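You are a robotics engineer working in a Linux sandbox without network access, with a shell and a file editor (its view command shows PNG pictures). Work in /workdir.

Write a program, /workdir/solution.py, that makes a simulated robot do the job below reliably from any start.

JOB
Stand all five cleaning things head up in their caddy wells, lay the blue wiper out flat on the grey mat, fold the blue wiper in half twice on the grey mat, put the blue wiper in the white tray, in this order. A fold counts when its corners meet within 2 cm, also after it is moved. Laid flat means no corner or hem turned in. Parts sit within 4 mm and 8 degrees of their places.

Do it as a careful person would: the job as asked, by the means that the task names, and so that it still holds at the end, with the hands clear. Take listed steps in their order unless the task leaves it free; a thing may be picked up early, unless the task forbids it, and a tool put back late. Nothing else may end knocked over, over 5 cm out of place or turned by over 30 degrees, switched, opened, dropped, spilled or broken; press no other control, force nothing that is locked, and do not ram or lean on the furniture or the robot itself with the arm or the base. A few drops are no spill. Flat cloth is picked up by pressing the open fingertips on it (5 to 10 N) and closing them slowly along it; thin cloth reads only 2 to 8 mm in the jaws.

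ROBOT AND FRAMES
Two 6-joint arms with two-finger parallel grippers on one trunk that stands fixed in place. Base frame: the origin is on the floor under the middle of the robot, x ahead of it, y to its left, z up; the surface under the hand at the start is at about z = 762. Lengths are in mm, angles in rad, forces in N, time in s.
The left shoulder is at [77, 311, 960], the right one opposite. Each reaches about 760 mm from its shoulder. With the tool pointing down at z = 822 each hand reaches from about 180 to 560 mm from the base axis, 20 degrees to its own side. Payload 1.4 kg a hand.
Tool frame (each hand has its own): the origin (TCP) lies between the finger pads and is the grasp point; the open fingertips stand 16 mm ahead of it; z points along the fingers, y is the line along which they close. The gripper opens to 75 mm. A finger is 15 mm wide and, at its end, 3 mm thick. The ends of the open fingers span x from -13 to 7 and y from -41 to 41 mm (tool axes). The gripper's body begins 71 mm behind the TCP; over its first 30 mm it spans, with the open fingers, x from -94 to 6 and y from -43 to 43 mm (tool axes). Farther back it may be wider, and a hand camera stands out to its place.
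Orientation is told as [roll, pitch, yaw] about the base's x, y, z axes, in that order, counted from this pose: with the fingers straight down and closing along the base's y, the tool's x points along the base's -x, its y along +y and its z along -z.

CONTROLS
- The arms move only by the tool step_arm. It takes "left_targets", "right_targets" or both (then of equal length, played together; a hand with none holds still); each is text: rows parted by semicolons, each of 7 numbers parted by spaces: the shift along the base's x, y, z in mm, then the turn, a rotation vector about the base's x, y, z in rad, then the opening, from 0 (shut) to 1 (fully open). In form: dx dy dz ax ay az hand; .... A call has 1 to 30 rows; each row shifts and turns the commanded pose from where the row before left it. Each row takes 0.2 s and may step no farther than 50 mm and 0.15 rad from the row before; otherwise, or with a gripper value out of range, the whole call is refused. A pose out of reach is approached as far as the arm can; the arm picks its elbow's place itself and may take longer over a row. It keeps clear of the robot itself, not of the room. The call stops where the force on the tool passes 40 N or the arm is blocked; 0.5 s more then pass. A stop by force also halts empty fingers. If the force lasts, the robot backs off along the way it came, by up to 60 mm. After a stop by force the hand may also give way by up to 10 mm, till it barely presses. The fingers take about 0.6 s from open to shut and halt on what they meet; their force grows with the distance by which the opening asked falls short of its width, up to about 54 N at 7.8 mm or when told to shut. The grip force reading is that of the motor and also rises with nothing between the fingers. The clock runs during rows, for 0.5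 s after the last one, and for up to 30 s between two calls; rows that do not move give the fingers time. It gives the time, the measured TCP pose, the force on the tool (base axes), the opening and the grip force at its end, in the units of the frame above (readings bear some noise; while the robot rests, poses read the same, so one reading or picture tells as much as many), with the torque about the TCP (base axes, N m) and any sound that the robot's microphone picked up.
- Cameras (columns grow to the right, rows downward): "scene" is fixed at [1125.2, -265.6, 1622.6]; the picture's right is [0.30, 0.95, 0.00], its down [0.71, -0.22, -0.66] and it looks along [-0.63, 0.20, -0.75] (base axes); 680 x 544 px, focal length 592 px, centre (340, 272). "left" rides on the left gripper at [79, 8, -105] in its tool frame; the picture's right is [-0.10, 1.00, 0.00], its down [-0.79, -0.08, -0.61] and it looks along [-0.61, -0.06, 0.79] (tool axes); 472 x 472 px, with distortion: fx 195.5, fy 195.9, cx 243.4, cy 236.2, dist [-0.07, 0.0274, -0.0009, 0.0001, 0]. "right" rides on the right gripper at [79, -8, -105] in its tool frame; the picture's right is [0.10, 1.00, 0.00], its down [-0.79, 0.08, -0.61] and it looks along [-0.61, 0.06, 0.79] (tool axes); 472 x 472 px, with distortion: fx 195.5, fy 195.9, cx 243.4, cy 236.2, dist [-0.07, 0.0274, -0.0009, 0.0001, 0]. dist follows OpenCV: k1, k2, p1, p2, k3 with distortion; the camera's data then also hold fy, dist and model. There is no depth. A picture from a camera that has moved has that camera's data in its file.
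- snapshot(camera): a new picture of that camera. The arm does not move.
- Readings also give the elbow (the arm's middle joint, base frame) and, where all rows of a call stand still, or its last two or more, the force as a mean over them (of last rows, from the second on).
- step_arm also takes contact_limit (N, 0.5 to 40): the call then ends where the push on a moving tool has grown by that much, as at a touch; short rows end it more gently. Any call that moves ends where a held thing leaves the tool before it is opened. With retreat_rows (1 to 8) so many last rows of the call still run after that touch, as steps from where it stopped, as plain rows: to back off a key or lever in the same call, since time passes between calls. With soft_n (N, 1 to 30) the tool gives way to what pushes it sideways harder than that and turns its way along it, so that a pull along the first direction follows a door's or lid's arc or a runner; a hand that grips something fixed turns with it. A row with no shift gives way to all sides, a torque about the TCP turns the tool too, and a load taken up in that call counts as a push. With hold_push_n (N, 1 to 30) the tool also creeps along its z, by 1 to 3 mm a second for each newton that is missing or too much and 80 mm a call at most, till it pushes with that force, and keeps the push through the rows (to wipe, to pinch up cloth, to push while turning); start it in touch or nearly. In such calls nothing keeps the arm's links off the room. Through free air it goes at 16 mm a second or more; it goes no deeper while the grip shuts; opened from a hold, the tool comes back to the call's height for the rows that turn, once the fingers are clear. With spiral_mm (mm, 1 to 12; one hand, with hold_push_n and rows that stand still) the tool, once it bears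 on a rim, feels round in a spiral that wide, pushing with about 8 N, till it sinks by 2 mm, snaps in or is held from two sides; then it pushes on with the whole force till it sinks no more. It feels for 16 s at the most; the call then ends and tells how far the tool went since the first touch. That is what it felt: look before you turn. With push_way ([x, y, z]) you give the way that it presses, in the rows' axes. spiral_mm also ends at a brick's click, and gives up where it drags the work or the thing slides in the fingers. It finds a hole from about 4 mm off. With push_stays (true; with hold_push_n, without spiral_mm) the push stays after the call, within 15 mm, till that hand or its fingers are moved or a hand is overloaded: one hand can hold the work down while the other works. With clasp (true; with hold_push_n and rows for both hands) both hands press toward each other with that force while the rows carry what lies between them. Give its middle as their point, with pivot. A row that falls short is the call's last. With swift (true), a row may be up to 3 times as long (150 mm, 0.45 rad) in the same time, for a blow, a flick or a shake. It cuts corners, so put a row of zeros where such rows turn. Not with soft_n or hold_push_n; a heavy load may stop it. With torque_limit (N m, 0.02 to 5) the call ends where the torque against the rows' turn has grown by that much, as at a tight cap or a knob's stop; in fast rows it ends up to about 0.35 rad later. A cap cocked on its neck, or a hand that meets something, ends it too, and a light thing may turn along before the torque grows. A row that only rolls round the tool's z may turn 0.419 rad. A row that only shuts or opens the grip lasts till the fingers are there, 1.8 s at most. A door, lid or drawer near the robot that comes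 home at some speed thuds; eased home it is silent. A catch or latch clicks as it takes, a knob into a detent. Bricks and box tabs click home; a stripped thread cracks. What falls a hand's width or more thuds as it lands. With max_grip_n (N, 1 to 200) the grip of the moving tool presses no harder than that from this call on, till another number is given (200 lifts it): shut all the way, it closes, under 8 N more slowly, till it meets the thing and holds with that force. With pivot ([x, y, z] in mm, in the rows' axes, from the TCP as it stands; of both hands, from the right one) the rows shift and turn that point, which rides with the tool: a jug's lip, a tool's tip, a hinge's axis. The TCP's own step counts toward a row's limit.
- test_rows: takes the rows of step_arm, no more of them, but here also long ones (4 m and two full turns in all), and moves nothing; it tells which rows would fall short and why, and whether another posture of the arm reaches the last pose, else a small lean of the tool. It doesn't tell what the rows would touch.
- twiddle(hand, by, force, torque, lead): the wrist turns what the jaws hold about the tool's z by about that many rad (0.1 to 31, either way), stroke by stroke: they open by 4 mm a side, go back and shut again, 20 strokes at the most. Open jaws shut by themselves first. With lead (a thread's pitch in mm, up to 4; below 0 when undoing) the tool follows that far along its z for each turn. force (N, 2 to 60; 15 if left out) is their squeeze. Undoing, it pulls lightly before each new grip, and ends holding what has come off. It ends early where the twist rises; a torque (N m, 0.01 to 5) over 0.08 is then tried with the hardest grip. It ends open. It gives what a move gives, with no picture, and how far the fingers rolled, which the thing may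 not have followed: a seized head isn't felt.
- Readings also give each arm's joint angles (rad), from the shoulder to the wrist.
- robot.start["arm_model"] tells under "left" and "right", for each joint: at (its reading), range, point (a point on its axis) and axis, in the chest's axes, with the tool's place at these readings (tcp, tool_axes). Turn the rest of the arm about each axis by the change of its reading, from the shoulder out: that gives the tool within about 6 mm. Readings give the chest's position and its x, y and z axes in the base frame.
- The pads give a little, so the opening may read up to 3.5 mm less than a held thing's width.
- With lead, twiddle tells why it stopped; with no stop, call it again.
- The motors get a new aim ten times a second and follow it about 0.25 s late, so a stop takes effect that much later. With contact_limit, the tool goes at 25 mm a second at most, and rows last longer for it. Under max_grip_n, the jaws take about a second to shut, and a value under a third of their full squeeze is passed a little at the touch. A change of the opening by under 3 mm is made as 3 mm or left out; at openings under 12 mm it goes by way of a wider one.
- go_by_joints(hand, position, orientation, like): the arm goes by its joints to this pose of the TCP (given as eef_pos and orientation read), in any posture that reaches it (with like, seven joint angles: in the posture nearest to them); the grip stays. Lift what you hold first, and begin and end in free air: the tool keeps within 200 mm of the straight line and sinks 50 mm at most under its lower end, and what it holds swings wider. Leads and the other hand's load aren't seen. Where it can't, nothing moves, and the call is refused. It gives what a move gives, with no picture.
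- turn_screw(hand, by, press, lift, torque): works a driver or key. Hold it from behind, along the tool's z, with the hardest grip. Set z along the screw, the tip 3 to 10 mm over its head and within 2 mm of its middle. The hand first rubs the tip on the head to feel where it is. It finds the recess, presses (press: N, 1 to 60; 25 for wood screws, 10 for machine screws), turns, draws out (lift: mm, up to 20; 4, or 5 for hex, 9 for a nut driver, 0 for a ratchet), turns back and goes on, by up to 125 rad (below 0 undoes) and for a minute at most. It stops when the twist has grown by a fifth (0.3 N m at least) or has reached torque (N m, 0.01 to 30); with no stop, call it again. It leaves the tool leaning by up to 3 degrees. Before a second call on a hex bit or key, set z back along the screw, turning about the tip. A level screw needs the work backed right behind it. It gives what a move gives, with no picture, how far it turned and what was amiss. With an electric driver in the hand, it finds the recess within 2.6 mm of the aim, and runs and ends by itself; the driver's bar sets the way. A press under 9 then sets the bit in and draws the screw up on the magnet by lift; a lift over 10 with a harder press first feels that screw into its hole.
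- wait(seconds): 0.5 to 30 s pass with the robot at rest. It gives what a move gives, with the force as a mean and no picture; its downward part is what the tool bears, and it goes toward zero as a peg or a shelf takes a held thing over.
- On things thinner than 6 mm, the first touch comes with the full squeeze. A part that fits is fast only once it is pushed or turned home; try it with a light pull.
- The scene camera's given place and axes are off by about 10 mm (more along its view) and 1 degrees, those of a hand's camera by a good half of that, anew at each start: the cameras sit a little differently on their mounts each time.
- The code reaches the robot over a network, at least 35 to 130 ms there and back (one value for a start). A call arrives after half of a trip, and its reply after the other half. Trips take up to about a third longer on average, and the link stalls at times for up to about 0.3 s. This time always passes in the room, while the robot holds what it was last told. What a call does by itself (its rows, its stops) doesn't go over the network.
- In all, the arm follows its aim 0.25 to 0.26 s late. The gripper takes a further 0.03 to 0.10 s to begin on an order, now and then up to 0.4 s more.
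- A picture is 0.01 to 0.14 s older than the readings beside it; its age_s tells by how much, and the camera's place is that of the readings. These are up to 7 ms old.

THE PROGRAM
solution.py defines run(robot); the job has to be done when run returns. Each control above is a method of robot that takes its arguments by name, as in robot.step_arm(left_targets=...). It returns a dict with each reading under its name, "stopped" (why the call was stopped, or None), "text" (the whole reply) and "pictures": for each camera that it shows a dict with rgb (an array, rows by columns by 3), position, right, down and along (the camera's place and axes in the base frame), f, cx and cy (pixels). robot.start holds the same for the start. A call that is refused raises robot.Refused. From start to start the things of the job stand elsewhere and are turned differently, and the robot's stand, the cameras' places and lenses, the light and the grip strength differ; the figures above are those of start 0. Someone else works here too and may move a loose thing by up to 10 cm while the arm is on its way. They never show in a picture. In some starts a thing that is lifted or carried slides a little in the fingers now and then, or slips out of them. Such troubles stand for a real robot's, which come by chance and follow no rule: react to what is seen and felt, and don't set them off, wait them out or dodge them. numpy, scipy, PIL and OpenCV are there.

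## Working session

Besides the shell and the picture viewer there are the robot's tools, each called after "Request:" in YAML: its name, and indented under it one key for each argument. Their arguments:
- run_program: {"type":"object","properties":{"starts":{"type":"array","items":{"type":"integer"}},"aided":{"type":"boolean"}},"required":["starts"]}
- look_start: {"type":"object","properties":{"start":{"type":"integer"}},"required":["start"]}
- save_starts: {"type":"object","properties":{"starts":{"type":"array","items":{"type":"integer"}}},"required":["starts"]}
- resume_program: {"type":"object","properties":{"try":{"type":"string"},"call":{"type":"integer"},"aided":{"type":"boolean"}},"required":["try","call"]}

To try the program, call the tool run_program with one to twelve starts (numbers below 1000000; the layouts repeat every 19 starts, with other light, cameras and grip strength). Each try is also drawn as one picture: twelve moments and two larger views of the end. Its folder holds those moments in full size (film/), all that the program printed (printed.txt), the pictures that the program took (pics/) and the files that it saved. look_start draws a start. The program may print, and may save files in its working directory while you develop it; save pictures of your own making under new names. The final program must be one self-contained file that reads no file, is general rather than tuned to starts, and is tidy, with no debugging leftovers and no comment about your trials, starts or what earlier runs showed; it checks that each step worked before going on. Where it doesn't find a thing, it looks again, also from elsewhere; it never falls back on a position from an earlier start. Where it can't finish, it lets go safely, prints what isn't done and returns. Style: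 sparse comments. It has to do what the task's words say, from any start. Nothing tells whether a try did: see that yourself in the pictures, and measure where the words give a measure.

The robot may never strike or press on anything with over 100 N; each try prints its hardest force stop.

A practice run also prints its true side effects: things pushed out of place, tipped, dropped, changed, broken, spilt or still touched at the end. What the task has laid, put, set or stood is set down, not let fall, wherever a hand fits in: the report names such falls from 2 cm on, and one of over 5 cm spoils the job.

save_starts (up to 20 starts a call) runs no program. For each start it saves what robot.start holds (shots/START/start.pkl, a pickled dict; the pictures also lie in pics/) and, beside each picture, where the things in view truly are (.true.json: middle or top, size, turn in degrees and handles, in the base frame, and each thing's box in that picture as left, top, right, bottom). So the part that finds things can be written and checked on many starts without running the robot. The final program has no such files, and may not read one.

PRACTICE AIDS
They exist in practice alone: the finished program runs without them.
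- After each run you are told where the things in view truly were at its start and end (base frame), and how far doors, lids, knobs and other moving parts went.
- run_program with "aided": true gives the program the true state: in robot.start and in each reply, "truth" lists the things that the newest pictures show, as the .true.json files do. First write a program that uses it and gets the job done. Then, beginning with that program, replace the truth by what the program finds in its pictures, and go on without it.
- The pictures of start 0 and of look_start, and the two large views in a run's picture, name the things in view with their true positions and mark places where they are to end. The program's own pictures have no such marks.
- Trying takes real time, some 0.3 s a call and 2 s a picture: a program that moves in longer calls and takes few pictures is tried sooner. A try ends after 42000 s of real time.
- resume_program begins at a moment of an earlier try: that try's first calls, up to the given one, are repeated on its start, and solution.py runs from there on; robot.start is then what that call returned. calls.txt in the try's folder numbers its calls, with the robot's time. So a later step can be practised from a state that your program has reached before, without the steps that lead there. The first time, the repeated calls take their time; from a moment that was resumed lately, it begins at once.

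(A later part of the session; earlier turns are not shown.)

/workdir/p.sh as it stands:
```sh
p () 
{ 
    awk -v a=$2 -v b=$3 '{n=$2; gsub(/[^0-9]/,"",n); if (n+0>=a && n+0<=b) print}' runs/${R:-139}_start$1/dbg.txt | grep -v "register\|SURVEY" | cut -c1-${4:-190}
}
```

```bash
cd /workdir && for d in runs/139_*; do grep -A9 'PAIRS 1' $d/dbg.txt | grep 'PAIRS 1\|NOTE under\|NOTE pushed\|NOTE clamp\|NOTE course' | sed 's/ xy .*//; s/NOTE //; s/^\[[0-9]* #\([0-9]*\)\]/\1/' | awk -v s=${d#*start} '{if ($2=="PAIRS") printf "\n%s %s", s, $0; else {$1=""; printf " |%s", $0}}'; done | tr -s ' '; echo; grep -h 'PAIRS drawn' runs/139_*/dbg.txt | cut -c1-100
```

```text
176 405 PAIRS 1 [4. 6.] | under [-1.8 -5.8 -1.9] [-0.3 -0.4 0.7] [0. 0. 0.] | pushed True -121.1 | clamp 2.0 | course 1.15 back 0 x -60 24
176 679 PAIRS 1 [5. 5.] | under [ 0.3 -5.3 -1.3] [-1. -0.1 1.1] [0. 0. 0.] | pushed True -119.9 | clamp 2.0 | course 1.15 back 0 x -58 23
177 401 PAIRS 1 [5. 2.] | under [-4. -3.9 0.8] [-2.6 -1.3 1.7] [0. 0. 0.] | pushed True -0.1 | clamp 2.0 | course 1.15 back 30 x -60 29
177 729 PAIRS 1 [8. 4.] | under [-3. -2.6 -0. ] [-2.4 -2.6 2.3] [0. 0. 0.] | pushed True 1.3 | clamp 2.0 | course 1.15 back 30 x -61 28
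177 927 PAIRS 1 [5. 4.] | under [-1.6 0.8 -0.4] [-0.8 -1. 0.7] [0. 0. 0.] | pushed True 2.4 | clamp 2.0 | course 1.15 back 0 x -61 28
179 356 PAIRS 1 [4. 7.] | under [-1.4 -3.2 -0.2] [-2. -0.7 1.4] [0. 0. 0.] | pushed True -0.1 | clamp 1.9 | course 1.15 back 70 x -58 26
179 577 PAIRS 1 [6. 4.] | under [-5.7 -5.6 -0. ] [-2.4 -2.1 3.5] [0. 0. 0.] | pushed True 0.4 | clamp 1.9 | course 1.15 back 70 x -60 24
180 330 PAIRS 1 [4. 5.] | under [-3.7 -1.9 -0.8] [-2.6 -2.4 3.2] [0. 0. 0.] | pushed True 3.8 | clamp 2.4 | course 1.15 back 150 x -62 25
180 542 PAIRS 1 [3. 2.] | under [-3.5 -2.6 -0.3] [-3. -2.2 2.6] [0. 0. 0.] | pushed True 9.6 | clamp 2.2 | course 1.15 back 120 x -67 23
181 901 PAIRS 1 [12. 11.] | under [-2.6 -2.6 -1.6] [-1.7 -2.1 1.2] [0. 0. 0.] | pushed True 0.6 | clamp 1.9 | course 1.15 back 0 x -62 28
182 373 PAIRS 1 [ 9. 10.] | under [-2.4 -7. 0.9] [-2.5 -2.2 2.4] [0. 0. 0.] | pushed True 1.2 | clamp 2.2 | course 1.3 back 50 x -60 24
182 654 PAIRS 1 [8. 7.] | under [-0.1 -4.6 -0.2] [-1.7 -3.4 4. ] [0. 0. 0.] | pushed True 0.6 | clamp 1.9 | course 1.15 back 20 x -58 26
183 364 PAIRS 1 [17. 67.] | under [-31.9 -2.3 -3.8] [-4.4 -6. 6.3] [0. 0. 0.] | pushed True 19.3 | clamp 2.3
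183 766 PAIRS 1 [7. 9.] | under [-21.4 -11.4 -2.6] [-5. -4.4 4.3] [0. 0. 0.] | pushed True 0.8 | clamp 2.0 | course 1.45 back 100 x -66 19
184 438 PAIRS 1 [6. 6.] | under [-0.5 -1.5 -2.8] [-0.8 0. 0.2] [0. 0. 0.] | pushed True 0.9 | clamp 2.0 | course 1.15 back 0 x -59 26
184 630 PAIRS 1 [ 4. 10.] | under [ 0.5 -2.3 -0.4] [-0.4 0.7 0.4] [0. 0. 0.] | pushed True 0.8 | clamp 2.0 | course 1.15 back 0 x -58 25
185 293 PAIRS 1 [4. 7.] | under [-3.8 -2.8 0.1] [-1. -2.2 2.5] [0. 0. 0.] | pushed True 1.3 | clamp 2.0 | course 1.15 back 70 x -60 26
185 455 PAIRS 1 [7. 4.] | under [-0.1 -3.1 -0.2] [-2. -2.1 2.6] [0. 0. 0.] | pushed True 1.4 | clamp 2.0 | course 1.15 back 70 x -57 26
185 710 PAIRS 1 [4. 3.] | under [-1.5 -4.8 -0.3] [-2. -0.6 0.9] [0. 0. 0.] | pushed True 1.2 | clamp 2.0 | course 1.15 back 70 x -58 25
186 312 PAIRS 1 [5. 7.] | under [-2.7 -3.1 -2.4] [-1.7 -2.4 3.1] [0. 0. 0.] | pushed True 0.3 | clamp 2.0 | course 1.15 back 50 x -60 27
186 580 PAIRS 1 [4. 7.] | under [-3. -4.7 -2.7] [-1.5 -0.1 0.2] [0. 0. 0.] | pushed True -0.0 | clamp 2.0 | course 1.15 back 50 x -60 26
187 353 PAIRS 1 [3. 3.] | under [ 0.7 -3.1 1.3] [-1.7 -1.5 1.7] [0. 0. 0.] | pushed True 0.0 | clamp 2.0 | course 1.15 back 0 x -56 29
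187 517 PAIRS 1 [5. 8.] | under [1.8 4.5 0.9] [ 0. -0.6 0.5] [0. 0. 0.] | pushed True 1.7 | clamp 2.0 | course 1.15 back 0 x -58 32
187 802 PAIRS 1 [4. 5.] | under [-7.4 -7.5 0.8] [-2.3 -5.9 4.9] [0. 0. 0.] | pushed True 0.6 | clamp 2.0 | course 1.15 back 0 x -62 25
[703 #422] PAIRS drawn [4. 6.] xy [4. 6.] rel [[0, 0, 2], [4, 1, 3], [28, -288, 12], [24, -293, 13]]
[1193 #696] PAIRS drawn [2. 5.] xy [2. 5.] rel [[0, 0, 15], [0, -2, 15], [-25, 291, 2], [-22, 287, 2
[724 #419] PAIRS drawn [4. 7.] xy [4. 3.] rel [[0, 0, 7], [23, -294, 22], [20, -295, 16], [-2, -3, 5
[1321 #749] PAIRS drawn [24.  4.] xy [16.  4.] rel [[0, 0, 27], [-28, 291, 2], [-31, 289, 2], [-16, 
[1693 #944] PAIRS drawn [6. 4.] xy [3. 2.] rel [[0, 0, 11], [-2, -2, 16], [-57, 283, 6], [-57, 285, 
[643 #376] PAIRS drawn [5. 7.] xy [5. 6.] rel [[0, 0, 2], [3, -4, 2], [36, -296, 23], [31, -293, 20]
[1056 #597] PAIRS drawn [5. 4.] xy [4. 3.] rel [[0, 0, 17], [-23, 292, 4], [-26, 292, 2], [-2, -3, 1
[590 #350] PAIRS drawn [5. 6.] xy [3. 5.] rel [[0, 0, 29], [-43, 291, 2], [-38, 289, 6], [1, 3, 33]]
[960 #561] PAIRS drawn [ 2. 12.] xy [2. 4.] rel [[0, 0, 5], [-2, 1, 4], [47, -293, 9], [49, -289, 20
[1714 #918] PAIRS drawn [12. 13.] xy [ 1. 13.] rel [[0, 0, 14], [21, -275, 6], [31, -284, 7], [-1, 1
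[642 #393] PAIRS drawn [ 9. 28.] xy [9. 8.] rel [[0, 0, 2], [5, -7, 2], [28, -298, 32], [21, -294, 5
[1139 #674] PAIRS drawn [7. 8.] xy [7. 8.] rel [[0, 0, 5], [30, -294, 14], [33, -287, 12], [4, -6, 4
[1348 #787] PAIRS drawn [ 7. 26.] xy [ 7. 23.] rel [[0, 0, 2], [7, -293, 0], [30, -292, 12], [4, -6,
[781 #455] PAIRS drawn [6. 6.] xy [6. 5.] rel [[0, 0, 2], [3, -5, 4], [36, -286, 14], [31, -288, 12]
[1125 #647] PAIRS drawn [4. 7.] xy [4. 7.] rel [[0, 0, 3], [32, -284, 11], [34, -291, 12], [-2, -3, 
[580 #312] PAIRS drawn [4. 6.] xy [4. 4.] rel [[0, 0, 2], [4, 0, 2], [35, -294, 22], [31, -293, 18]]
[887 #473] PAIRS drawn [11.  3.] xy [7. 3.] rel [[0, 0, 26], [-33, 293, 2], [-35, 291, 2], [-7, 0, 1
[1350 #729] PAIRS drawn [11.  2.] xy [7. 1.] rel [[0, 0, 21], [-5, -5, 13], [-37, 289, 2], [-37, 288
[599 #331] PAIRS drawn [3. 8.] xy [3. 8.] rel [[0, 0, 22], [-29, 290, 4], [-35, 295, 2], [-2, 2, 21]
[1104 #598] PAIRS drawn [4. 6.] xy [4. 6.] rel [[0, 0, 3], [23, -288, 27], [27, -292, 24], [-4, 0, 2
[612 #370] PAIRS drawn [3. 2.] xy [3. 1.] rel [[0, 0, 2], [3, 0, 2], [31, -287, 10], [30, -286, 9]]
[892 #536] PAIRS drawn [5. 8.] xy [2. 8.] rel [[0, 0, 17], [-30, 287, 3], [-38, 289, 2], [-2, 1, 12]
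[1387 #821] PAIRS drawn [3. 5.] xy [3. 2.] rel [[0, 0, 3], [-2, -2, 3], [-26, 287, 5], [-25, 285, 10
```

```bash
cd /workdir && ls runs/139_start178 | head -20; grep -a '^ *35[2-5]' runs/139_start178/calls.txt | cut -c1-330; sed -n 52,101p src/debug.py; cat src/space.py src/arm.py
```

```text
calls.txt
cp_0054_cal.pkl
cp_0063_found.pkl
cp_0094_stowed.pkl
cp_0118_stowed.pkl
cp_0141_stowed.pkl
cp_0164_stowed.pkl
cp_0189_found.pkl
cp_0212_stowed.pkl
cp_0221_found.pkl
cp_0244_stowed.pkl
cp_0253_found.pkl
cp_0253_stage0.pkl
cp_0255_spread.pkl
cp_0298_spread.pkl
cp_0326_spread.pkl
cp_0334_stage1.pkl
cp_0361_stage0.pkl
cp_0362_spread.pkl
cp_0392_spread.pkl
352 578.7 s step_arm
353 582.2 s step_arm
354 583.0 s step_arm
355 583.8 s step_arm
    c = np.array(next(t for t in rig.robot.start['truth'] if t['name'] == 'grey mat')['top']); c[2] = MAT_TOP
    return apply(rig.mat.pose @ inv(pose(c)), p)
def own_corners(rig):
    t = truth(rig, 'blue wiper')
    return t and fixed(rig, np.array(t['own_corners']))
def report(w):
    t = truth(w.rig, 'blue wiper'); S = w.sheet
    if not t: return log('SURVEY area %.2f' % (S.area / SIDE ** 2), np.hstack(S.misfit(SIDE, SIDE)).round())
    c = STATE['own'] = own_corners(w.rig); d = np.linalg.norm(c[:, None] - c, axis=2); q = S.quad()
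    log('SURVEY open', t['lies_open'], 'area %.2f' % (S.area / SIDE ** 2), 'misfit', np.hstack(S.misfit(SIDE, SIDE)).round(), 'quad', np.linalg.norm(q - np.roll(q, 1, 0), axis=1).round(),
        'D', d[np.triu_indices(4, 1)].round(), 'z', (c[:, 2] - MAT_TOP).round(), 'top', t['top_z'])
def miss_of(w):
    if 'own' not in STATE: return ''
    return np.linalg.norm(w.sheet.quad()[:, None] - STATE['own'], axis=2).min(1).round()
def pairs(w, tag):
    c = own_corners(w.rig)
    if c is None: return log('PAIRS', tag, 'unseen')
    d = np.linalg.norm(c[:, None] - c, axis=2)[np.triu_indices(4, 1)]; e = np.linalg.norm((c[:, None] - c)[..., :2], axis=2)[np.triu_indices(4, 1)]
    log('PAIRS', tag, d[d < 100].round(), 'xy', e[d < 100].round(), 'rel', (c - vec(*c[0, :2], MAT_TOP)).round().astype(int).tolist())
def judge(w, what, *points):
    LOG[-1].setdefault('marks', []).extend(points)
    if 'own' in STATE:
        d = np.linalg.norm((np.array(points)[:, None] - STATE['own'])[..., :2], axis=2); log('CHOICE', what, d.argmin(1), d.min(1).round())
def why():
    if 'asked' not in STATE: return ''
    rig, paths, o = STATE['asked']; b = {a: a.balls(np.array(paths[a]) if a in paths else [a.aim], o.get('gap')) for a in rig.arms.values()}; out = []
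    for a, p in paths.items():
        q = a.joints_for(np.array(p)); m = a.chain.margin(q); j = np.minimum(q - a.chain.range[:, 0] - vec(0, 0, .25, 0, .1, 0), a.chain.range[:, 1] - q)[m.argmin()].argmin()
        near = min((room(b[a], [s]).min(), n) for n, s in rig.solids.items())
        out.append('%s reach %.2f %d/%d j%d beam %.0f room %.0f %s' % (a.side[0], m.min(), m.argmin(), len(m), j, room(b[a], []).min(), *near))
    return '; '.join(out) + ' apart %.0f' % apart(*b.values()).min()
RESUME = None
def compare(rig, tag, name, b, *more):
    t = truth(rig, name)
    if b is None: return log(tag, name, 'NONE')
    LOG[-1].setdefault('bodies', {})[name] = b.pose
    d = '' if not t else '%s tilt %.0f/%.0f' % (apply(b.pose, t['size'][2] / 2 * Z) - fixed(rig, np.array(t['centre'])), np.degrees(np.arccos(b.pose[2, 2])), t['tilt'])
    log(tag, name.split()[-1][:3], 's%.2f f%.0f u%.2f' % (b.share, b.found, b.support), d, *more)
def seats(rig):
    T = {}
    for e in LOG[-6:]: T.update({t['name']: t for t in e['truth'] or []})
    if 'cleaning caddy' not in T: return
    c = T['cleaning caddy']; C = pose(c['centre'], rot(np.radians(c['yaw']) * Z)); out = []
    for n in SHAPES:
        t = next((t for k, t in T.items() if n in k), None)
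        out.append(n.split()[1][:3] + (' ?' if not t else ' %s t%.0f' % ((apply(inv(C), t['centre']) - vec(WELLS[n][0], 0, t['size'][2] / 2 - 18)).round().astype(int).tolist(), t['tilt'])))
    log('SEATS', *out)
def trace(rig, arm, rows, o):
    with open('trace.txt', 'a') as f:
        q = arm.chain.inverse(arm.command)
def apart(first, second):
    """Least distance between two arms' balls, for each of their poses."""
    (a, ra), (b, rb) = ((centres[..., radii > 3.5, :], radii[radii > 3.5]) for centres, radii in (first, second))
    squares = (a ** 2).sum(-1)[..., None] + (b ** 2).sum(-1)[..., None, :] - 2 * a @ np.swapaxes(b, -1, -2)
    return (np.sqrt(np.maximum(squares, 0)) - ra[:, None] - rb).min((-1, -2))


def nearness(balls, solid):
    centres, radii = balls
    near = np.linalg.norm(centres - solid.pose[:3, 3], axis=-1) < radii + solid.shape.length + solid.shape.radius + 40
    gap = np.full(near.shape, 200.0)
    gap[near] = solid.gap(centres[near])
    return (gap - radii).min(-1)


def room(balls, solids):
    """Least distance of the balls from the robot's trunk and these bodies, for each pose."""
    centres, radii = balls
    gaps = [(BEAM.gap(centres[..., :-12, :]) - radii[:-12]).min(-1) - 8, BEAM.gap(centres[..., -13, :]) - 48]
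    return np.min(gaps + [nearness(balls, solid) for solid in solids], 0)


def level(v):
    return np.asarray(v) * vec(1, 1, 0)


def tip_of(T):
    return T[..., :3, :3] @ TIP + T[..., :3, 3]


def at_tip(tip, R):
    """Tool poses of orientation R that have the fingertips at this point."""
    place = tip - R[..., :3, :3] @ TIP
    T = np.zeros(place.shape[:-1] + (4, 4))
    T[..., :3, :3], T[..., :3, 3], T[..., 3, 3] = R[..., :3, :3], place, 1
    return T


def leaned(arm, path, about=None, margin=0.1):
    """The poses, leaned outward no more than the arm's reach asks; about one of the tool's axes, if that is given."""
    path = np.reshape(path, (-1, 4, 4))
    tips = tip_of(path)
    axes = np.cross(unit(level(tips - arm.chain.base)), Z) if about is None else -path[:, :3, :3] @ about

    def by(leans):
        turned = Rotation.from_rotvec((axes * leans[..., None]).reshape(-1, 3)).as_matrix()
        return at_tip(tips, turned.reshape(leans.shape + (3, 3)) @ path[:, :3, :3])

    leans = np.arange(0, 1.5, 0.05)
    margins = arm.chain.margin(arm.joints_for(by(np.tile(leans[:, None], len(path)))))
    least = leans[(np.minimum(margins, margin) - leans[:, None] * 1e-3).argmax(0)]
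    if len(path) > 2:
        least[:-1] = ndimage.uniform_filter1d(ndimage.maximum_filter1d(least, 3), 3)[:-1]
    return by(least)
FINGERTIP, TIP = vec(5.1, 39.1, 16.0), vec(2, 0, 15)
# A finger is a triangular plate. Along the tool's z: its far edge and its half thickness.
FINGER = [(13.5, -9, 2), (8, -13, 2.5), (1, -19, 3.2), (-7, -26, 4.2), (-16, -35, 5.6), (-27, -48, 7.7),
          (-40, -66, 10.2), (-58, -94, 13.5)]
PALM = np.array(list(itertools.product((-95, -18), (-50, 50), (-62, -230))), float)


def hand_balls(gap):
    """Balls (x, y, z, radius) that fill the hand, in the tool frame."""
    balls = [(x, way * (gap / 2 + r), z, r) for z, edge, r in FINGER for way in (-1, 1)
             for x in np.linspace(edge + r, 7 - r, 5)]
    balls += [(x, y, -87, 18) for x in (-82, -57, -32, -8) for y in (-28, 0, 28)]
    balls += [(-44, 0, z, 31) for z in (-110, -140, -170, -200)]
    return np.array(balls + [(5, 0, -123, 7), (25, 0, -123, 7), (45, 0, -123, 7), (81, 0, -121, 23)], float)


def finger_corners(gap, way):
    """Corners of a solid a little larger than one finger, in the tool frame."""
    sections = [(17.5, -6, 2)] + FINGER
    return np.array([(x, way * (gap / 2 + y), z) for z, edge, r in sections for x in (edge - 1, 9) for y in (-2, 2 * r + 2)])


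class Arm:
    """One arm, with a model of how its true pose departs from the readings, learned from its camera."""

    # Joint offsets, base shift and turn, camera shift and turn, sag, play.
    USUAL = np.r_[np.zeros(10), np.radians(-0.6), np.zeros(7), np.radians([0.05, 0.08, 0.4, 0.21, 0.17])]
    DOUBT = np.r_[np.radians([0.5, 0.5, 0.8, 4, 3, 4]), 18, 10, 4, np.radians([0.25, 0.6, 1.2]),
                  4, 4, 9, np.radians([0.45] * 3), np.radians([0.03, 0.06, 0.2, 0.15, 0.12])]
    STIFFNESS = vec(80, 80, 80, 10, 10, 10)

    def __init__(self, start, side):
        self.side, self.sign = side, 1 if side == "left" else -1
        self.chain = Chain(start, side)
        self.error, self.doubt = self.USUAL.copy(), np.diag(self.DOUBT ** 2)
        self.sightings, self.tips = [], []
        self.opening, self.load = 1.0, np.zeros((0, 4))
        self.take(start)
        self.command = self.reading
        self.mount = inv(self.reading) @ View(start["pictures"][side]).told
        self.calibrate()

    def take(self, reply):
        get = lambda key: np.array(reply[f"{self.side}_{key}"], float)
        self.reading = pose(get("eef_pos"), Rotation.from_euler("xyz", get("orientation")).as_matrix() @ TOOL_DOWN)
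        self.joints = self.chain.inverse(self.reading)
        self.force, self.gap = get("contact_force"), float(get("finger_gap"))

    def slack(self, q, error):
        loads = self.chain.loads(q)
        slack = error[:6] + loads * np.r_[0, error[18:21], 0, 0]
        return slack + np.tanh(loads * 10) * np.r_[0, 0, 0, error[21:23], 0]

    def footing(self, error):
        return nudged(pose(self.chain.base), error[6:12]) @ pose(-self.chain.base)

    def tool_at(self, q, error=None):
        error = self.error if error is None else error
        return self.footing(error) @ self.chain.forward(q + self.slack(q, error))

    def true_mount(self, error=None):
        return self.mount @ nudged(np.eye(4), (self.error if error is None else error)[12:18])

    def joints_for(self, T):
        q = self.chain.inverse(inv(self.footing(self.error)) @ T)
        return q - self.slack(q - self.slack(q, self.error), self.error)

    def pushing(self, T, force, point=TIP):
        """The aim at which the soft joints make the tool, held up at T, push with this force."""
        q = self.joints_for(T)
        tool, points, axes = self.chain.frames(q)
        torques = (np.cross(apply(tool, point) - points, force) * axes).sum(1) / 1000
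        return T @ inv(self.tool_at(q)) @ self.tool_at(q + torques / self.STIFFNESS)

    def reaches(self, T, margin=0.04):
        return self.chain.margin(self.joints_for(np.asarray(T))) > margin

    def balls(self, T, gap=None):
        """Centres and radii of balls that fill the load, the hand and the arm at tool poses T."""
        hand = np.r_[self.load, hand_balls(self.gap if gap is None else gap)]
        T = np.asarray(T)
        points = self.chain.frames(self.joints_for(T))[1]
        links = [points[..., j, :] * (1 - f) + points[..., j + 1, :] * f for j in (1, 2) for f in (0.2, 0.4, 0.6, 0.8, 1)]
        links = np.stack(links + [points[..., 4, :], points[..., 0, :]], -2) + self.error[6:9]
        centres = hand[:, :3] @ np.swapaxes(T[..., :3, :3], -1, -2) + T[..., None, :3, 3]
        return np.concatenate([centres, links], -2), np.r_[hand[:, 3], [44] * 10, 60, 50]

    @property
    def pose(self):
        return self.tool_at(self.joints)

    @property
    def aim(self):
        return self.tool_at(self.chain.inverse(self.command))

    @property
    def tip(self):
        return apply(self.pose, TIP)

    def camera_spread(self, q):
        camera = lambda error: self.tool_at(q, error) @ self.true_mount(error)
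        now = camera(self.error)
        J = np.array([twist_between(now, camera(self.error + step)) for step in np.diag(self.DOUBT) * 0.01]).T
        J /= self.DOUBT * 0.01
        return J @ self.doubt @ J.T + spread_of(0.7, 0.15)

    def add_sighting(self, view, q):
        noise = spread_of(0.4, 0.1)
        values, vectors = np.linalg.eigh(view.info @ np.linalg.inv(np.eye(6) + noise @ view.info))
        self.sightings.append((q, view.pose, (vectors * np.sqrt(np.maximum(values, 0))).T))

    def add_fingertips(self, view):
        """Measures the points of the open fingers where they stand against the mat."""
        for way in (-1, 1):
            point = FINGERTIP * vec(1, way, 1)
            u, v = np.round(view.pixels(apply(inv(self.true_mount()), point))).astype(int)
            patch = view.image[v - 24:v + 25, u - 22:u + 23].mean(2)
            dark = cv2.resize(patch, None, fx=4, fy=4, interpolation=cv2.INTER_CUBIC) < 0.68 * np.median(patch[:8])
            labels = ndimage.label(dark)[0]
            dark &= labels == np.bincount(labels[-1], dark[-1]).argmax()
            rows = np.flatnonzero(dark.any(1))
            if len(rows) and 8 < rows[0] < 170 and np.median(view.map("mat")[v - 24:v + 4, u - 22:u + 23]) > 0.7:
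                columns = np.nonzero(dark[rows[0]:rows[0] + 8])[1]
                if np.ptp(columns) < 32 and not dark[:rows[0] + 12, [0, -1]].any():
                    apex = (vec(columns.mean(), rows[0] - 0.5) + 0.5) / 4 - 0.5 + (u - 22, v - 24)
                    self.tips.append((point, apex, view.pixels))

    def calibrate(self):
        # In the middle of its field the grasp point is read nearly right, however the hand is tilted.
        middle = tool_pose((400, 280 * self.sign, 850))
        blank = (self.chain.inverse(middle), np.eye(4), np.zeros((6, 6)))
        q, seen, roots = (np.array(column) for column in zip(blank, *self.sightings))
        near = lambda apex, reach: sum(norm(apex - tip[1]) < reach for tip in self.tips)
        agreeing = [tip for tip in self.tips if 2 * near(tip[1], 2) > near(tip[1], 55)]

        def misses(scaled):
            error = self.USUAL + scaled * self.DOUBT
            mount, tools = self.true_mount(error), self.tool_at(q, error)
            cameras = tools @ mount
            turn = Rotation.from_matrix(cameras[:, :3, :3] @ seen[:, :3, :3].transpose(0, 2, 1)).as_rotvec()
            twist = np.c_[cameras[:, :3, 3] - seen[:, :3, 3], turn]
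            tips = [(pixels(apply(inv(mount), point)) - apex) / 0.6 for point, apex, pixels in agreeing]
            return np.r_[(roots @ twist[..., None]).ravel(), np.ravel(tips), (tools[0] - middle)[:3, 3] / 6, scaled]

        first = (self.error - self.USUAL) / self.DOUBT
        fit = optimize.least_squares(misses, first, loss="soft_l1", f_scale=2.5, max_nfev=15)
        self.error = self.USUAL + fit.x * self.DOUBT
        self.doubt = np.linalg.inv(fit.jac.T @ fit.jac + 0.1 * np.eye(len(first))) * np.outer(self.DOUBT, self.DOUBT)
```

```bash
cd /workdir && grep -a '^#\?35[2-5] ' runs/139_start178/trace.txt | cut -c1-260 || true; head -c 300 runs/139_start178/trace.txt; echo; grep -h "stopped None" runs/1[23][0-9]_*/dbg.txt | sed 's/^\[[^]]*\]//; s/row [0-9]*//g; s/short by.*//' | sort | uniq -c; grep "would meet" runs/1[0-9][0-9]_*/dbg.txt | cut -c1-170; grep -a 'right 8\|left 8\|right 7\|left 7' runs/139_start178/dbg.txt | head -3; cat src/kin.py | head -60
```

```text
#352 578.7 r n30 d [101.2 112.7 -69.7] lag [ 2.3 -3.6  1.6] q [-0.18, -0.16, 0.49, -1.04, 0.92, -0.66] F [ 0.6  1.9 -0.6]  
#352 578.7 l n30 d [ 67.8  97.  -72.2] lag [-3.4  3.7  4. ] q [0.09, -1.12, 0.98, -0.08, 1.3, 0.46] F [ 4.1 -2.2 -0.3]  
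#353 582.2 r n14 d [-134.6  -17.6  -80.1] lag [-10.9  -6.1  -6.9] q [-0.41, 0.88, 2.21, -1.83, -2.38, 0.97] F [-0.2  1.3 -1.2]  
#353 582.2 l n14 d [-140.5  -16.   -79.9] lag [-4.6  6.5  0.6] q [0.04, -0.45, 0.82, 0.26, 1.51, 0.34] F [ 0.8 -0.3  1.2]  
#354 583.0 r n2 d [-10.9  -6.1  -6.9] lag [-10.6  -6.8  -7. ] q [-0.34, 0.84, 2.23, -1.71, -1.96, 1.07] F [ 1.   1.8 -0.6]  
#354 583.0 l n2 d [-4.6  6.5  0.6] lag [-11.8   2.1  -2.8] q [1.43, -0.31, 1.71, -0.08, 1.53, 1.44] F [ 0.  -2.9 -1.2]  
#355 583.8 r n2 d [-10.6  -6.8  -7. ] lag [-10.2  -7.2  -6.8] q [-0.39, 0.91, 2.24, -1.91, -1.92, 1.03] F [0.7 3.3 0.5]  
#355 583.8 l n2 d [-11.8   2.1  -2.8] lag [-14.    0.7  -4.1] q [1.79, 0.11, 2.65, -2.06, 1.41, 1.69] F [-0.7 -2.7 -1.7]  
#3 2.6 l n6 d [-58.8 189.2  19. ] lag [0.5 0.5 0.4] q [-0.11, 0.09, -0.17, 0.02, -0.08, 0.11] F [0.7 0.6 0.8]  
#4 3.6 r n2 d [50.4 28.   7.6] lag [ 0.7  0.3 -1.3] q [0.11, 0.3, -0.19, 0.05, 0.38, 0.1] F [-2.  -1.6 -2.4]  
#7 7.5 r n8 d [ 97.6  -8.1 -33.8] lag [ 0.7 -0.6 -3.3] q [-0.2, 0.33, 0.16, -
      9  stopped None [" (: the arm can't take that pose from this posture; 
     38  stopped None [" (: the arm would meet the robot's body; 
      4  stopped None [' (: joint 3 at its end (1 is at the shoulder); 
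      1  stopped None [' (: joint 4 at its end (1 is at the shoulder); 
      1  stopped None [' (: the arm is stretched; 
      5  stopped None [' (: the arm would meet the other arm; 
runs/107_start57/dbg.txt:[1132 #610] stopped None ["row 5 (row 5: the arm would meet the robot's body; short by 7.0 mm and 0.017 rad)"]
runs/107_start57/dbg.txt:[1134 #611] stopped None ["row 1 (row 1: the arm would meet the robot's body; short by 35.0 mm and 0.087 rad)"]
runs/107_start57/dbg.txt:[1135 #612] stopped None ["row 1 (row 1: the arm would meet the robot's body; short by 31.0 mm and 0.087 rad)"]
runs/107_start57/dbg.txt:[1136 #613] stopped None ["row 1 (row 1: the arm would meet the robot's body; short by 25.0 mm and 0.07 rad)"]
runs/107_start63/dbg.txt:[222 #114] stopped None ["row 2 (row 2: the arm would meet the robot's body; short by 4.0 mm and 0.0 rad)"]
runs/107_start63/dbg.txt:[338 #174] stopped None ["row 6 (row 6: the arm would meet the robot's body; short by 17.0 mm and 0.0 rad)"]
runs/107_start63/dbg.txt:[340 #176] stopped None ["row 1 (row 1: the arm would meet the robot's body; short by 4.0 mm and 0.0 rad)"]
runs/107_start63/dbg.txt:[369 #192] stopped None ["row 1 (row 1: the arm would meet the robot's body; short by 4.0 mm and 0.0 rad)"]
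runs/107_start63/dbg.txt:[398 #208] stopped None ["row 1 (row 1: the arm would meet the robot's body; short by 4.0 mm and 0.0 rad)"]
runs/107_start63/dbg.txt:[424 #222] stopped None ["row 6 (row 6: the arm would meet the robot's body; short by 3.0 mm and 0.0 rad)"]
runs/107_start63/dbg.txt:[426 #224] stopped None ["row 1 (row 1: the arm would meet the robot's body; short by 5.0 mm and 0.0 rad)"]
runs/107_start63/dbg.txt:[453 #238] stopped None ["row 6 (row 6: the arm would meet the robot's body; short by 18.0 mm and 0.0 rad)"]
runs/107_start63/dbg.txt:[454 #240] stopped None ["row 1 (row 1: the arm would meet the robot's body; short by 4.0 mm and 0.0 rad)"]
runs/107_start63/dbg.txt:[484 #258] stopped None ["row 3 (row 3: the arm would meet the robot's body; short by 3.0 mm and 0.0 rad)"]
runs/107_start63/dbg.txt:[486 #261] stopped None ["row 1 (row 1: the arm would meet the robot's body; short by 20.0 mm and 0.0 rad)"]
runs/107_start63/dbg.txt:[511 #273] stopped None ["row 6 (row 6: the arm would meet the robot's body; short by 15.0 mm and 0.0 rad)"]
runs/107_start63/dbg.txt:[512 #275] stopped None ["row 1 (row 1: the arm would meet the robot's body; short by 5.0 mm and 0.0 rad)"]
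runs/107_start63/dbg.txt:[540 #289] stopped None ["row 6 (row 6: the arm would meet the robot's body; short by 17.0 mm and 0.0 rad)"]
runs/107_start63/dbg.txt:[541 #291] stopped None ["row 1 (row 1: the arm would meet the robot's body; short by 4.0 mm and 0.0 rad)"]
runs/107_start74/dbg.txt:[761 #400] stopped None ['row 1 (row 1: the arm would meet the other arm; short by 3.0 mm and 0.0 rad)']
runs/117_start82/dbg.txt:[196 #112] stopped None ["row 5 (row 5: the arm would meet the robot's body; short by 11.0 mm and 0.0 rad)"]
runs/117_start82/dbg.txt:[197 #114] stopped None ["row 1 (row 1: the arm would meet the robot's body; short by 5.0 mm and 0.0 rad)"]
runs/117_start82/dbg.txt:[312 #182] stopped None ["row 6 (row 6: the arm would meet the robot's body; short by 8.0 mm and 0.0 rad)"]
runs/117_start82/dbg.txt:[312 #184] stopped None ["row 1 (row 1: the arm would meet the robot's body; short by 4.0 mm and 0.0 rad)"]
runs/117_start82/dbg.txt:[336 #200] stopped None ["row 2 (row 2: the arm would meet the robot's body; short by 5.0 mm and 0.0 rad)"]
runs/117_start82/dbg.txt:[1105 #656] stopped None ['row 1 (row 1: the arm would meet the other arm; short by 6.0 mm and 0.0 rad)']
runs/121_start101/dbg.txt:[1044 #608] stopped None ['row 1 (row 1: the arm would meet the other arm; short by 23.0 mm and 0.035 rad)']
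runs/121_start102/dbg.txt:[866 #493] stopped None ['row 3 (row 3: the arm would meet the other arm; short by 8.0 mm and 0.0 rad)']
runs/121_start107/dbg.txt:[422 #257] stopped None ["row 6 (row 6: the arm would meet the robot's body; short by 5.0 mm and 0.017 rad)"]
runs/121_start107/dbg.txt:[423 #258] stopped None ["row 1 (row 1: the arm would meet the robot's body; short by 22.0 mm and 0.07 rad)"]
runs/121_start107/dbg.txt:[424 #259] stopped None ["row 1 (row 1: the arm would meet the robot's body; short by 14.0 mm and 0.052 rad)"]
runs/121_start107/dbg.txt:[425 #260] stopped None ["row 1 (row 1: the arm would meet the robot's body; short by 14.0 mm and 0.052 rad)"]
runs/123_start118/dbg.txt:[718 #423] stopped None ['row 1 (row 1: the arm would meet the other arm; short by 4.0 mm and 0.0 rad)']
runs/127_start133/dbg.txt:[588 #328] stopped None ["row 7 (row 7: the arm would meet the robot's body; short by 5.0 mm and 0.017 rad)"]
runs/127_start133/dbg.txt:[589 #329] stopped None ["row 1 (row 1: the arm would meet the robot's body; short by 39.0 mm and 0.122 rad)"]
runs/127_start133/dbg.txt:[590 #330] stopped None ["row 1 (row 1: the arm would meet the robot's body; short by 38.0 mm and 0.122 rad)"]
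runs/127_start133/dbg.txt:[591 #331] stopped None ["row 1 (row 1: the arm would meet the robot's body; short by 40.0 mm and 0.122 rad)"]
runs/127_start133/dbg.txt:[595 #335] stopped None ["row 1 (row 1: the arm would meet the robot's body; short by 26.0 mm and 0.052 rad)"]
runs/127_start145/dbg.txt:[377 #225] stopped None ["row 6 (row 6: the arm would meet the robot's body; short by 6.0 mm and 0.017 rad)"]
runs/127_start145/dbg.txt:[378 #226] stopped None ["row 1 (row 1: the arm would meet the robot's body; short by 20.0 mm and 0.07 rad)"]
runs/127_start145/dbg.txt:[379 #227] stopped None ["row 1 (row 1: the arm would meet the robot's body; short by 16.0 mm and 0.052 rad)"]
runs/127_start145/dbg.txt:[380 #228] stopped None ["row 1 (row 1: the arm would meet the robot's body; short by 12.0 mm and 0.035 rad)"]
runs/135_start152/dbg.txt:[555 #335] stopped None ["row 5 (row 5: the arm would meet the robot's body; short by 9.0 mm and 0.017 rad)"]
runs/135_start152/dbg.txt:[557 #336] stopped None ["row 1 (row 1: the arm would meet the robot's body; short by 35.0 mm and 0.087 rad)"]
runs/135_start152/dbg.txt:[558 #337] stopped None ["row 1 (row 1: the arm would meet the robot's body; short by 27.0 mm and 0.07 rad)"]
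runs/135_start152/dbg.txt:[559 #338] stopped None ["row 1 (row 1: the arm would meet the robot's body; short by 26.0 mm and 0.07 rad)"]
runs/135_start155/dbg.txt:[722 #420] stopped None ['row 28 (row 28: the arm would meet the other arm; short by 23.0 mm and 0.07 rad)']
runs/138_start172/dbg.txt:[1400 #783] stopped None ["row 1 (row 1: the arm would meet the robot's body; short by 7.0 mm and 0.0 rad)"]
runs/138_start172/dbg.txt:[1401 #784] stopped None ["row 1 (row 1: the arm would meet the robot's body; short by 39.0 mm and 0.087 rad)"]
runs/138_start172/dbg.txt:[1402 #785] stopped None ["row 1 (row 1: the arm would meet the robot's body; short by 36.0 mm and 0.07 rad)"]
runs/138_start172/dbg.txt:[1404 #786] stopped None ["row 1 (row 1: the arm would meet the robot's body; short by 24.0 mm and 0.052 rad)"]
runs/138_start172/dbg.txt:[1412 #795] stopped None ["row 1 (row 1: the arm would meet the robot's body; short by 4.0 mm and 0.0 rad)"]
runs/138_start172/dbg.txt:[1413 #796] stopped None ["row 1 (row 1: the arm would meet the robot's body; short by 34.0 mm and 0.087 rad)"]
runs/138_start172/dbg.txt:[1414 #797] stopped None ["row 1 (row 1: the arm would meet the robot's body; short by 26.0 mm and 0.07 rad)"]
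runs/138_start172/dbg.txt:[1415 #798] stopped None ["row 1 (row 1: the arm would meet the robot's body; short by 17.0 mm and 0.052 rad)"]
runs/139_start178/dbg.txt:[582 #353] stopped None ["row 14 (row 14: the arm would meet the robot's body; short by 10.0 mm and 0.052 rad)"]
runs/139_start178/dbg.txt:[583 #354] stopped None ["row 1 (row 1: the arm would meet the robot's body; short by 5.0 mm and 0.017 rad)"]
runs/139_start178/dbg.txt:[584 #355] stopped None ["row 1 (row 1: the arm would meet the robot's body; short by 7.0 mm and 0.017 rad)"]
runs/139_start178/dbg.txt:[1572 #917] stopped None ["row 8 (row 8: the arm would meet the robot's body; short by 4.0 mm and 0.017 rad)"]
runs/139_start178/dbg.txt:[1574 #918] stopped None ["row 1 (row 1: the arm would meet the robot's body; short by 27.0 mm and 0.105 rad)"]
runs/139_start178/dbg.txt:[1575 #919] stopped None ["row 1 (row 1: the arm would meet the robot's body; short by 26.0 mm and 0.105 rad)"]
runs/139_start178/dbg.txt:[1576 #920] stopped None ["row 1 (row 1: the arm would meet the robot's body; short by 25.0 mm and 0.105 rad)"]
runs/139_start178/dbg.txt:[1583 #922] stopped None ["row 2 (row 2: the arm would meet the robot's body; short by 12.0 mm and 0.017 rad)"]
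runs/139_start178/dbg.txt:[1584 #924] stopped None ["row 1 (row 1: the arm would meet the robot's body; short by 7.0 mm and 0.105 rad)"]
runs/139_start179/dbg.txt:[875 #498] stopped None ['row 7 (row 7: the arm would meet the other arm; short by 7.0 mm and 0.017 rad)']
runs/139_start183/dbg.txt:[370 #225] stopped None ["row 6 (row 6: the arm would meet the robot's body; short by 5.0 mm and 0.017 rad)"]
runs/139_start183/dbg.txt:[372 #226] stopped None ["row 1 (row 1: the arm would meet the robot's body; short by 22.0 mm and 0.07 rad)"]
runs/139_start183/dbg.txt:[372 #227] stopped None ["row 1 (row 1: the arm would meet the robot's body; short by 13.0 mm and 0.035 rad)"]
runs/139_start183/dbg.txt:[373 #228] stopped None ["row 1 (row 1: the arm would meet the robot's body; short by 10.0 mm and 0.035 rad)"]
[36 #27] right 8 6 [-0.   0.2 -0.3  1.8 -1.3  1.2] [12.   4.7 -1.4] [-0.1 -0.7 -0. ] [-2.3  2.6 -7.3] [-0.4 -0.   0.2]
[75 #52] left 8 8 [-0.   0.2 -1.2  3.3  1.2 -1.3] [11.   7.  -6.7] [-0.  -0.7  0.1] [-0.1 -4.4  1. ] [-0.5  0.3  0. ]
def turns(axis, angles):
    """Rotation matrices about one axis for an array of angles."""
    K = np.cross(np.eye(3), axis)
    angles = np.asarray(angles, float)[..., None, None]
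    return np.eye(3) + np.sin(angles) * K + (1 - np.cos(angles)) * (K @ K)


class Chain:
    """Kinematics of an arm with a base turn, three parallel joints and two crossing wrist joints."""

    JOINTS = [0, 1, 3, 4, 5, 6]

    def __init__(self, start, side):
        model = start["arm_model"][side]
        chest = pose(start["chest position"])
        pick = lambda key: np.array(model[key], float)[self.JOINTS]
        self.at, self.range = pick("at"), pick("range")
        self.point, self.axis = apply(chest, pick("point")), unit(pick("axis"))
        R = Rotation.from_matrix(np.array(model["tool_axes"], float).T).as_matrix()
        self.tool = chest @ pose(model["tcp"], R)
        self.base = self.point[0]
        self.outward = np.cross(self.axis[1], Z)
        wrist = self.point[4] + self.axis[4] * ((self.point[5] - self.point[4]) @ self.axis[4])
        self.wrist = apply(inv(self.tool), wrist)
        self.links = self.in_plane(np.array([*self.point[1:4], wrist]))

    def in_plane(self, points):
        """Height plus i times reach: a turn of the parallel joints is then a complex factor."""
        return points[..., 2] + 1j * ((points - self.base) @ self.outward)

    def frames(self, q):
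        """Tool pose, joint points and joint axes for joint angles (..., 6)."""
        q = np.asarray(q, float)
        R, t = np.broadcast_to(np.eye(3), q.shape[:-1] + (3, 3)), np.zeros(3)
        points, axes = [], []
        for j in range(6):
            points.append(R @ self.point[j] + t)
            axes.append(R @ self.axis[j])
            R = R @ turns(self.axis[j], q[..., j] - self.at[j])
            t = points[j] - R @ self.point[j]
        T = np.zeros(q.shape[:-1] + (4, 4))
        T[..., :3, :3], T[..., :3, 3], T[..., 3, 3] = R, t, 1
        return T @ self.tool, np.stack(points, -2), np.stack(axes, -2)

    def forward(self, q):
        return self.frames(q)[0]

    def inverse(self, T):
        """Joint angles (elbow up) for tool poses (..., 4, 4); beyond its reach the elbow's is far out of range."""
        R = T[..., :3, :3]
        wrist = R @ self.wrist + T[..., :3, 3] - self.base
        swing = wrap(np.arctan2(wrist[..., 1], wrist[..., 0]) - bearing(self.outward))
        M = turns(Z, -swing) @ R @ self.tool[:3, :3].T
        across, fifth, sixth = self.axis[1], self.axis[4], self.axis[5]
        aim = M @ sixth
        slope, level = across @ np.cross(fifth, sixth), across @ sixth
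        sway = np.arcsin(np.clip(aim @ across * np.sign(slope), -1, 1)) - np.arctan(level / slope)
        flat = lambda v: v[..., 2] + 1j * (v @ self.outward)
        pitch = np.angle(flat(aim) / flat(turns(fifth, sway) @ sixth))
        spun = np.swapaxes(turns(across, pitch) @ turns(fifth, sway), -1, -2) @ M @ fifth
```

```bash
cd /workdir && source p.sh; p 183 220 240 170; for x in "127 133 325 336" "135 152 332 340" "139 178 912 923"; do set -- $x; echo == $x; R=$1 p $2 $3 $4 150; done; grep -a '^#22[4-9] ' runs/139_start183/trace.txt | cut -c1-200
```

```text
[361 #221] CHOICE drag [3] [3.]
[367 #223] refined [array([-2.8, -2.9,  0. ])]
[370 #225] stopped None ["row 6 (row 6: the arm would meet the robot's body; short by 5.0 mm and 0.017 rad)"]
[370 #225] pressed right [-0.7 -0.7  1.1] [1.1 2.3 7.2]
[372 #226] stopped None ["row 1 (row 1: the arm would meet the robot's body; short by 22.0 mm and 0.07 rad)"]
[372 #227] stopped None ["row 1 (row 1: the arm would meet the robot's body; short by 13.0 mm and 0.035 rad)"]
[373 #228] stopped None ["row 1 (row 1: the arm would meet the robot's body; short by 10.0 mm and 0.035 rad)"]
[376 #231] lifted right GAP 2.0
== 127 133 325 336
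[583 #325] refined [array([13.9, 11.2,  0. ])]
[588 #328] stopped None ["row 7 (row 7: the arm would meet the robot's body; short by 5.0 mm and 0.017 rad)"]
[588 #328] pressed right [-0.1  3.3  3. ] [0.  2.3 7.1]
[589 #329] stopped None ["row 1 (row 1: the arm would meet the robot's body; short by 39.0 mm and 0.122 rad)"]
[590 #330] stopped None ["row 1 (row 1: the arm would meet the robot's body; short by 38.0 mm and 0.122 rad)"]
[591 #331] stopped None ["row 1 (row 1: the arm would meet the robot's body; short by 40.0 mm and 0.122 rad)"]
[594 #334] lifted right GAP 2.2
[595 #335] stopped None ["row 1 (row 1: the arm would meet the robot's body; short by 26.0 mm and 0.052 rad)"]
== 135 152 332 340
[551 #332] refined [array([-2. ,  1.3,  0. ])]
[555 #335] stopped None ["row 5 (row 5: the arm would meet the robot's body; short by 9.0 mm and 0.017 rad)"]
[555 #335] pressed right [-2.1 -1.4  1.7] [-0.8 -1.2  3.9]
[557 #336] stopped None ["row 1 (row 1: the arm would meet the robot's body; short by 35.0 mm and 0.087 rad)"]
[558 #337] stopped None ["row 1 (row 1: the arm would meet the robot's body; short by 27.0 mm and 0.07 rad)"]
[559 #338] stopped None ["row 1 (row 1: the arm would meet the robot's body; short by 26.0 mm and 0.07 rad)"]
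== 139 178 912 923
[1557 #912] NOTE flaws 35 35 [ 4. 56.  7.  0.] [ 5. 54.  3.  0.] [3.6 4.1 3.1 3.1] true [ 5. 74. 29.  8.]
[1557 #912] CHOICE drag [1] [3.]
[1568 #915] refined [array([-0.5, -0.9,  0. ])]
[1572 #917] stopped None ["row 8 (row 8: the arm would meet the robot's body; short by 4.0 mm and 0.017 rad)"]
[1572 #917] pressed right [  1.9 -18.7   4.2] [-1.1 -1.9 10.3]
[1574 #918] stopped None ["row 1 (row 1: the arm would meet the robot's body; short by 27.0 mm and 0.105 rad)"]
[1575 #919] stopped None ["row 1 (row 1: the arm would meet the robot's body; short by 26.0 mm and 0.105 rad)"]
[1576 #920] stopped None ["row 1 (row 1: the arm would meet the robot's body; short by 25.0 mm and 0.105 rad)"]
[1583 #922] stopped None ["row 2 (row 2: the arm would meet the robot's body; short by 12.0 mm and 0.017 rad)"]
[1583 #923] lifted right GAP 0.0
[1583 #923] NOTE MISSED right 0 0
[1583 #923] TROUBLE the hands can't get at the blue wiper r reach 0.12 29/30 j5 beam 27 room 27 alcohol dispenser apart 57
#224 368.3 r n3 d [ -3.   -1.6 -52.5] lag [-0.8  0.4 -1.6] q [0.32, 0.53, -0.05, -0.19, 0.15, 0.46] F [-0.3  0.5  1.1]  
#225 370.2 r n6 d [-19.4  -3.9 -21.2] lag [-18.8  -3.  -10.4] q [0.29, 1.59, 1.21, 0.81, -1.8, 0.3] F [1.1 2.3 7.2]  
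#226 371.5 r n7 d [-18.8  -3.  -10.6] lag [-15.9  -1.  -10.3] q [0.15, 1.66, 1.15, 0.01, -2.12, 0.35] F [-0.8  0.5  6.1]  
#227 372.2 r n4 d [-15.9  -1.  -10.3] lag [-14.2  -0.5  -9.8] q [0.02, 1.65, 1.01, -0.14, -2.15, 0.17] F [ 0.3 -0.7 10. ]  
#228 373.0 r n2 d [-14.2  -0.5  -9.8] lag [-11.6   1.2  -9. ] q [0.01, 1.51, 0.95, -0.57, -2.21, -0.35] F [-1.7 -0.5 16.6]  
#229 374.6 r n3 d [0. 0. 0.] lag [ 0.5  1.8 -0.2] q [0.11, -0.16, 0.24, -0.6, -0.31, -0.1] F [-1.2 -1.2 14.7]  
```

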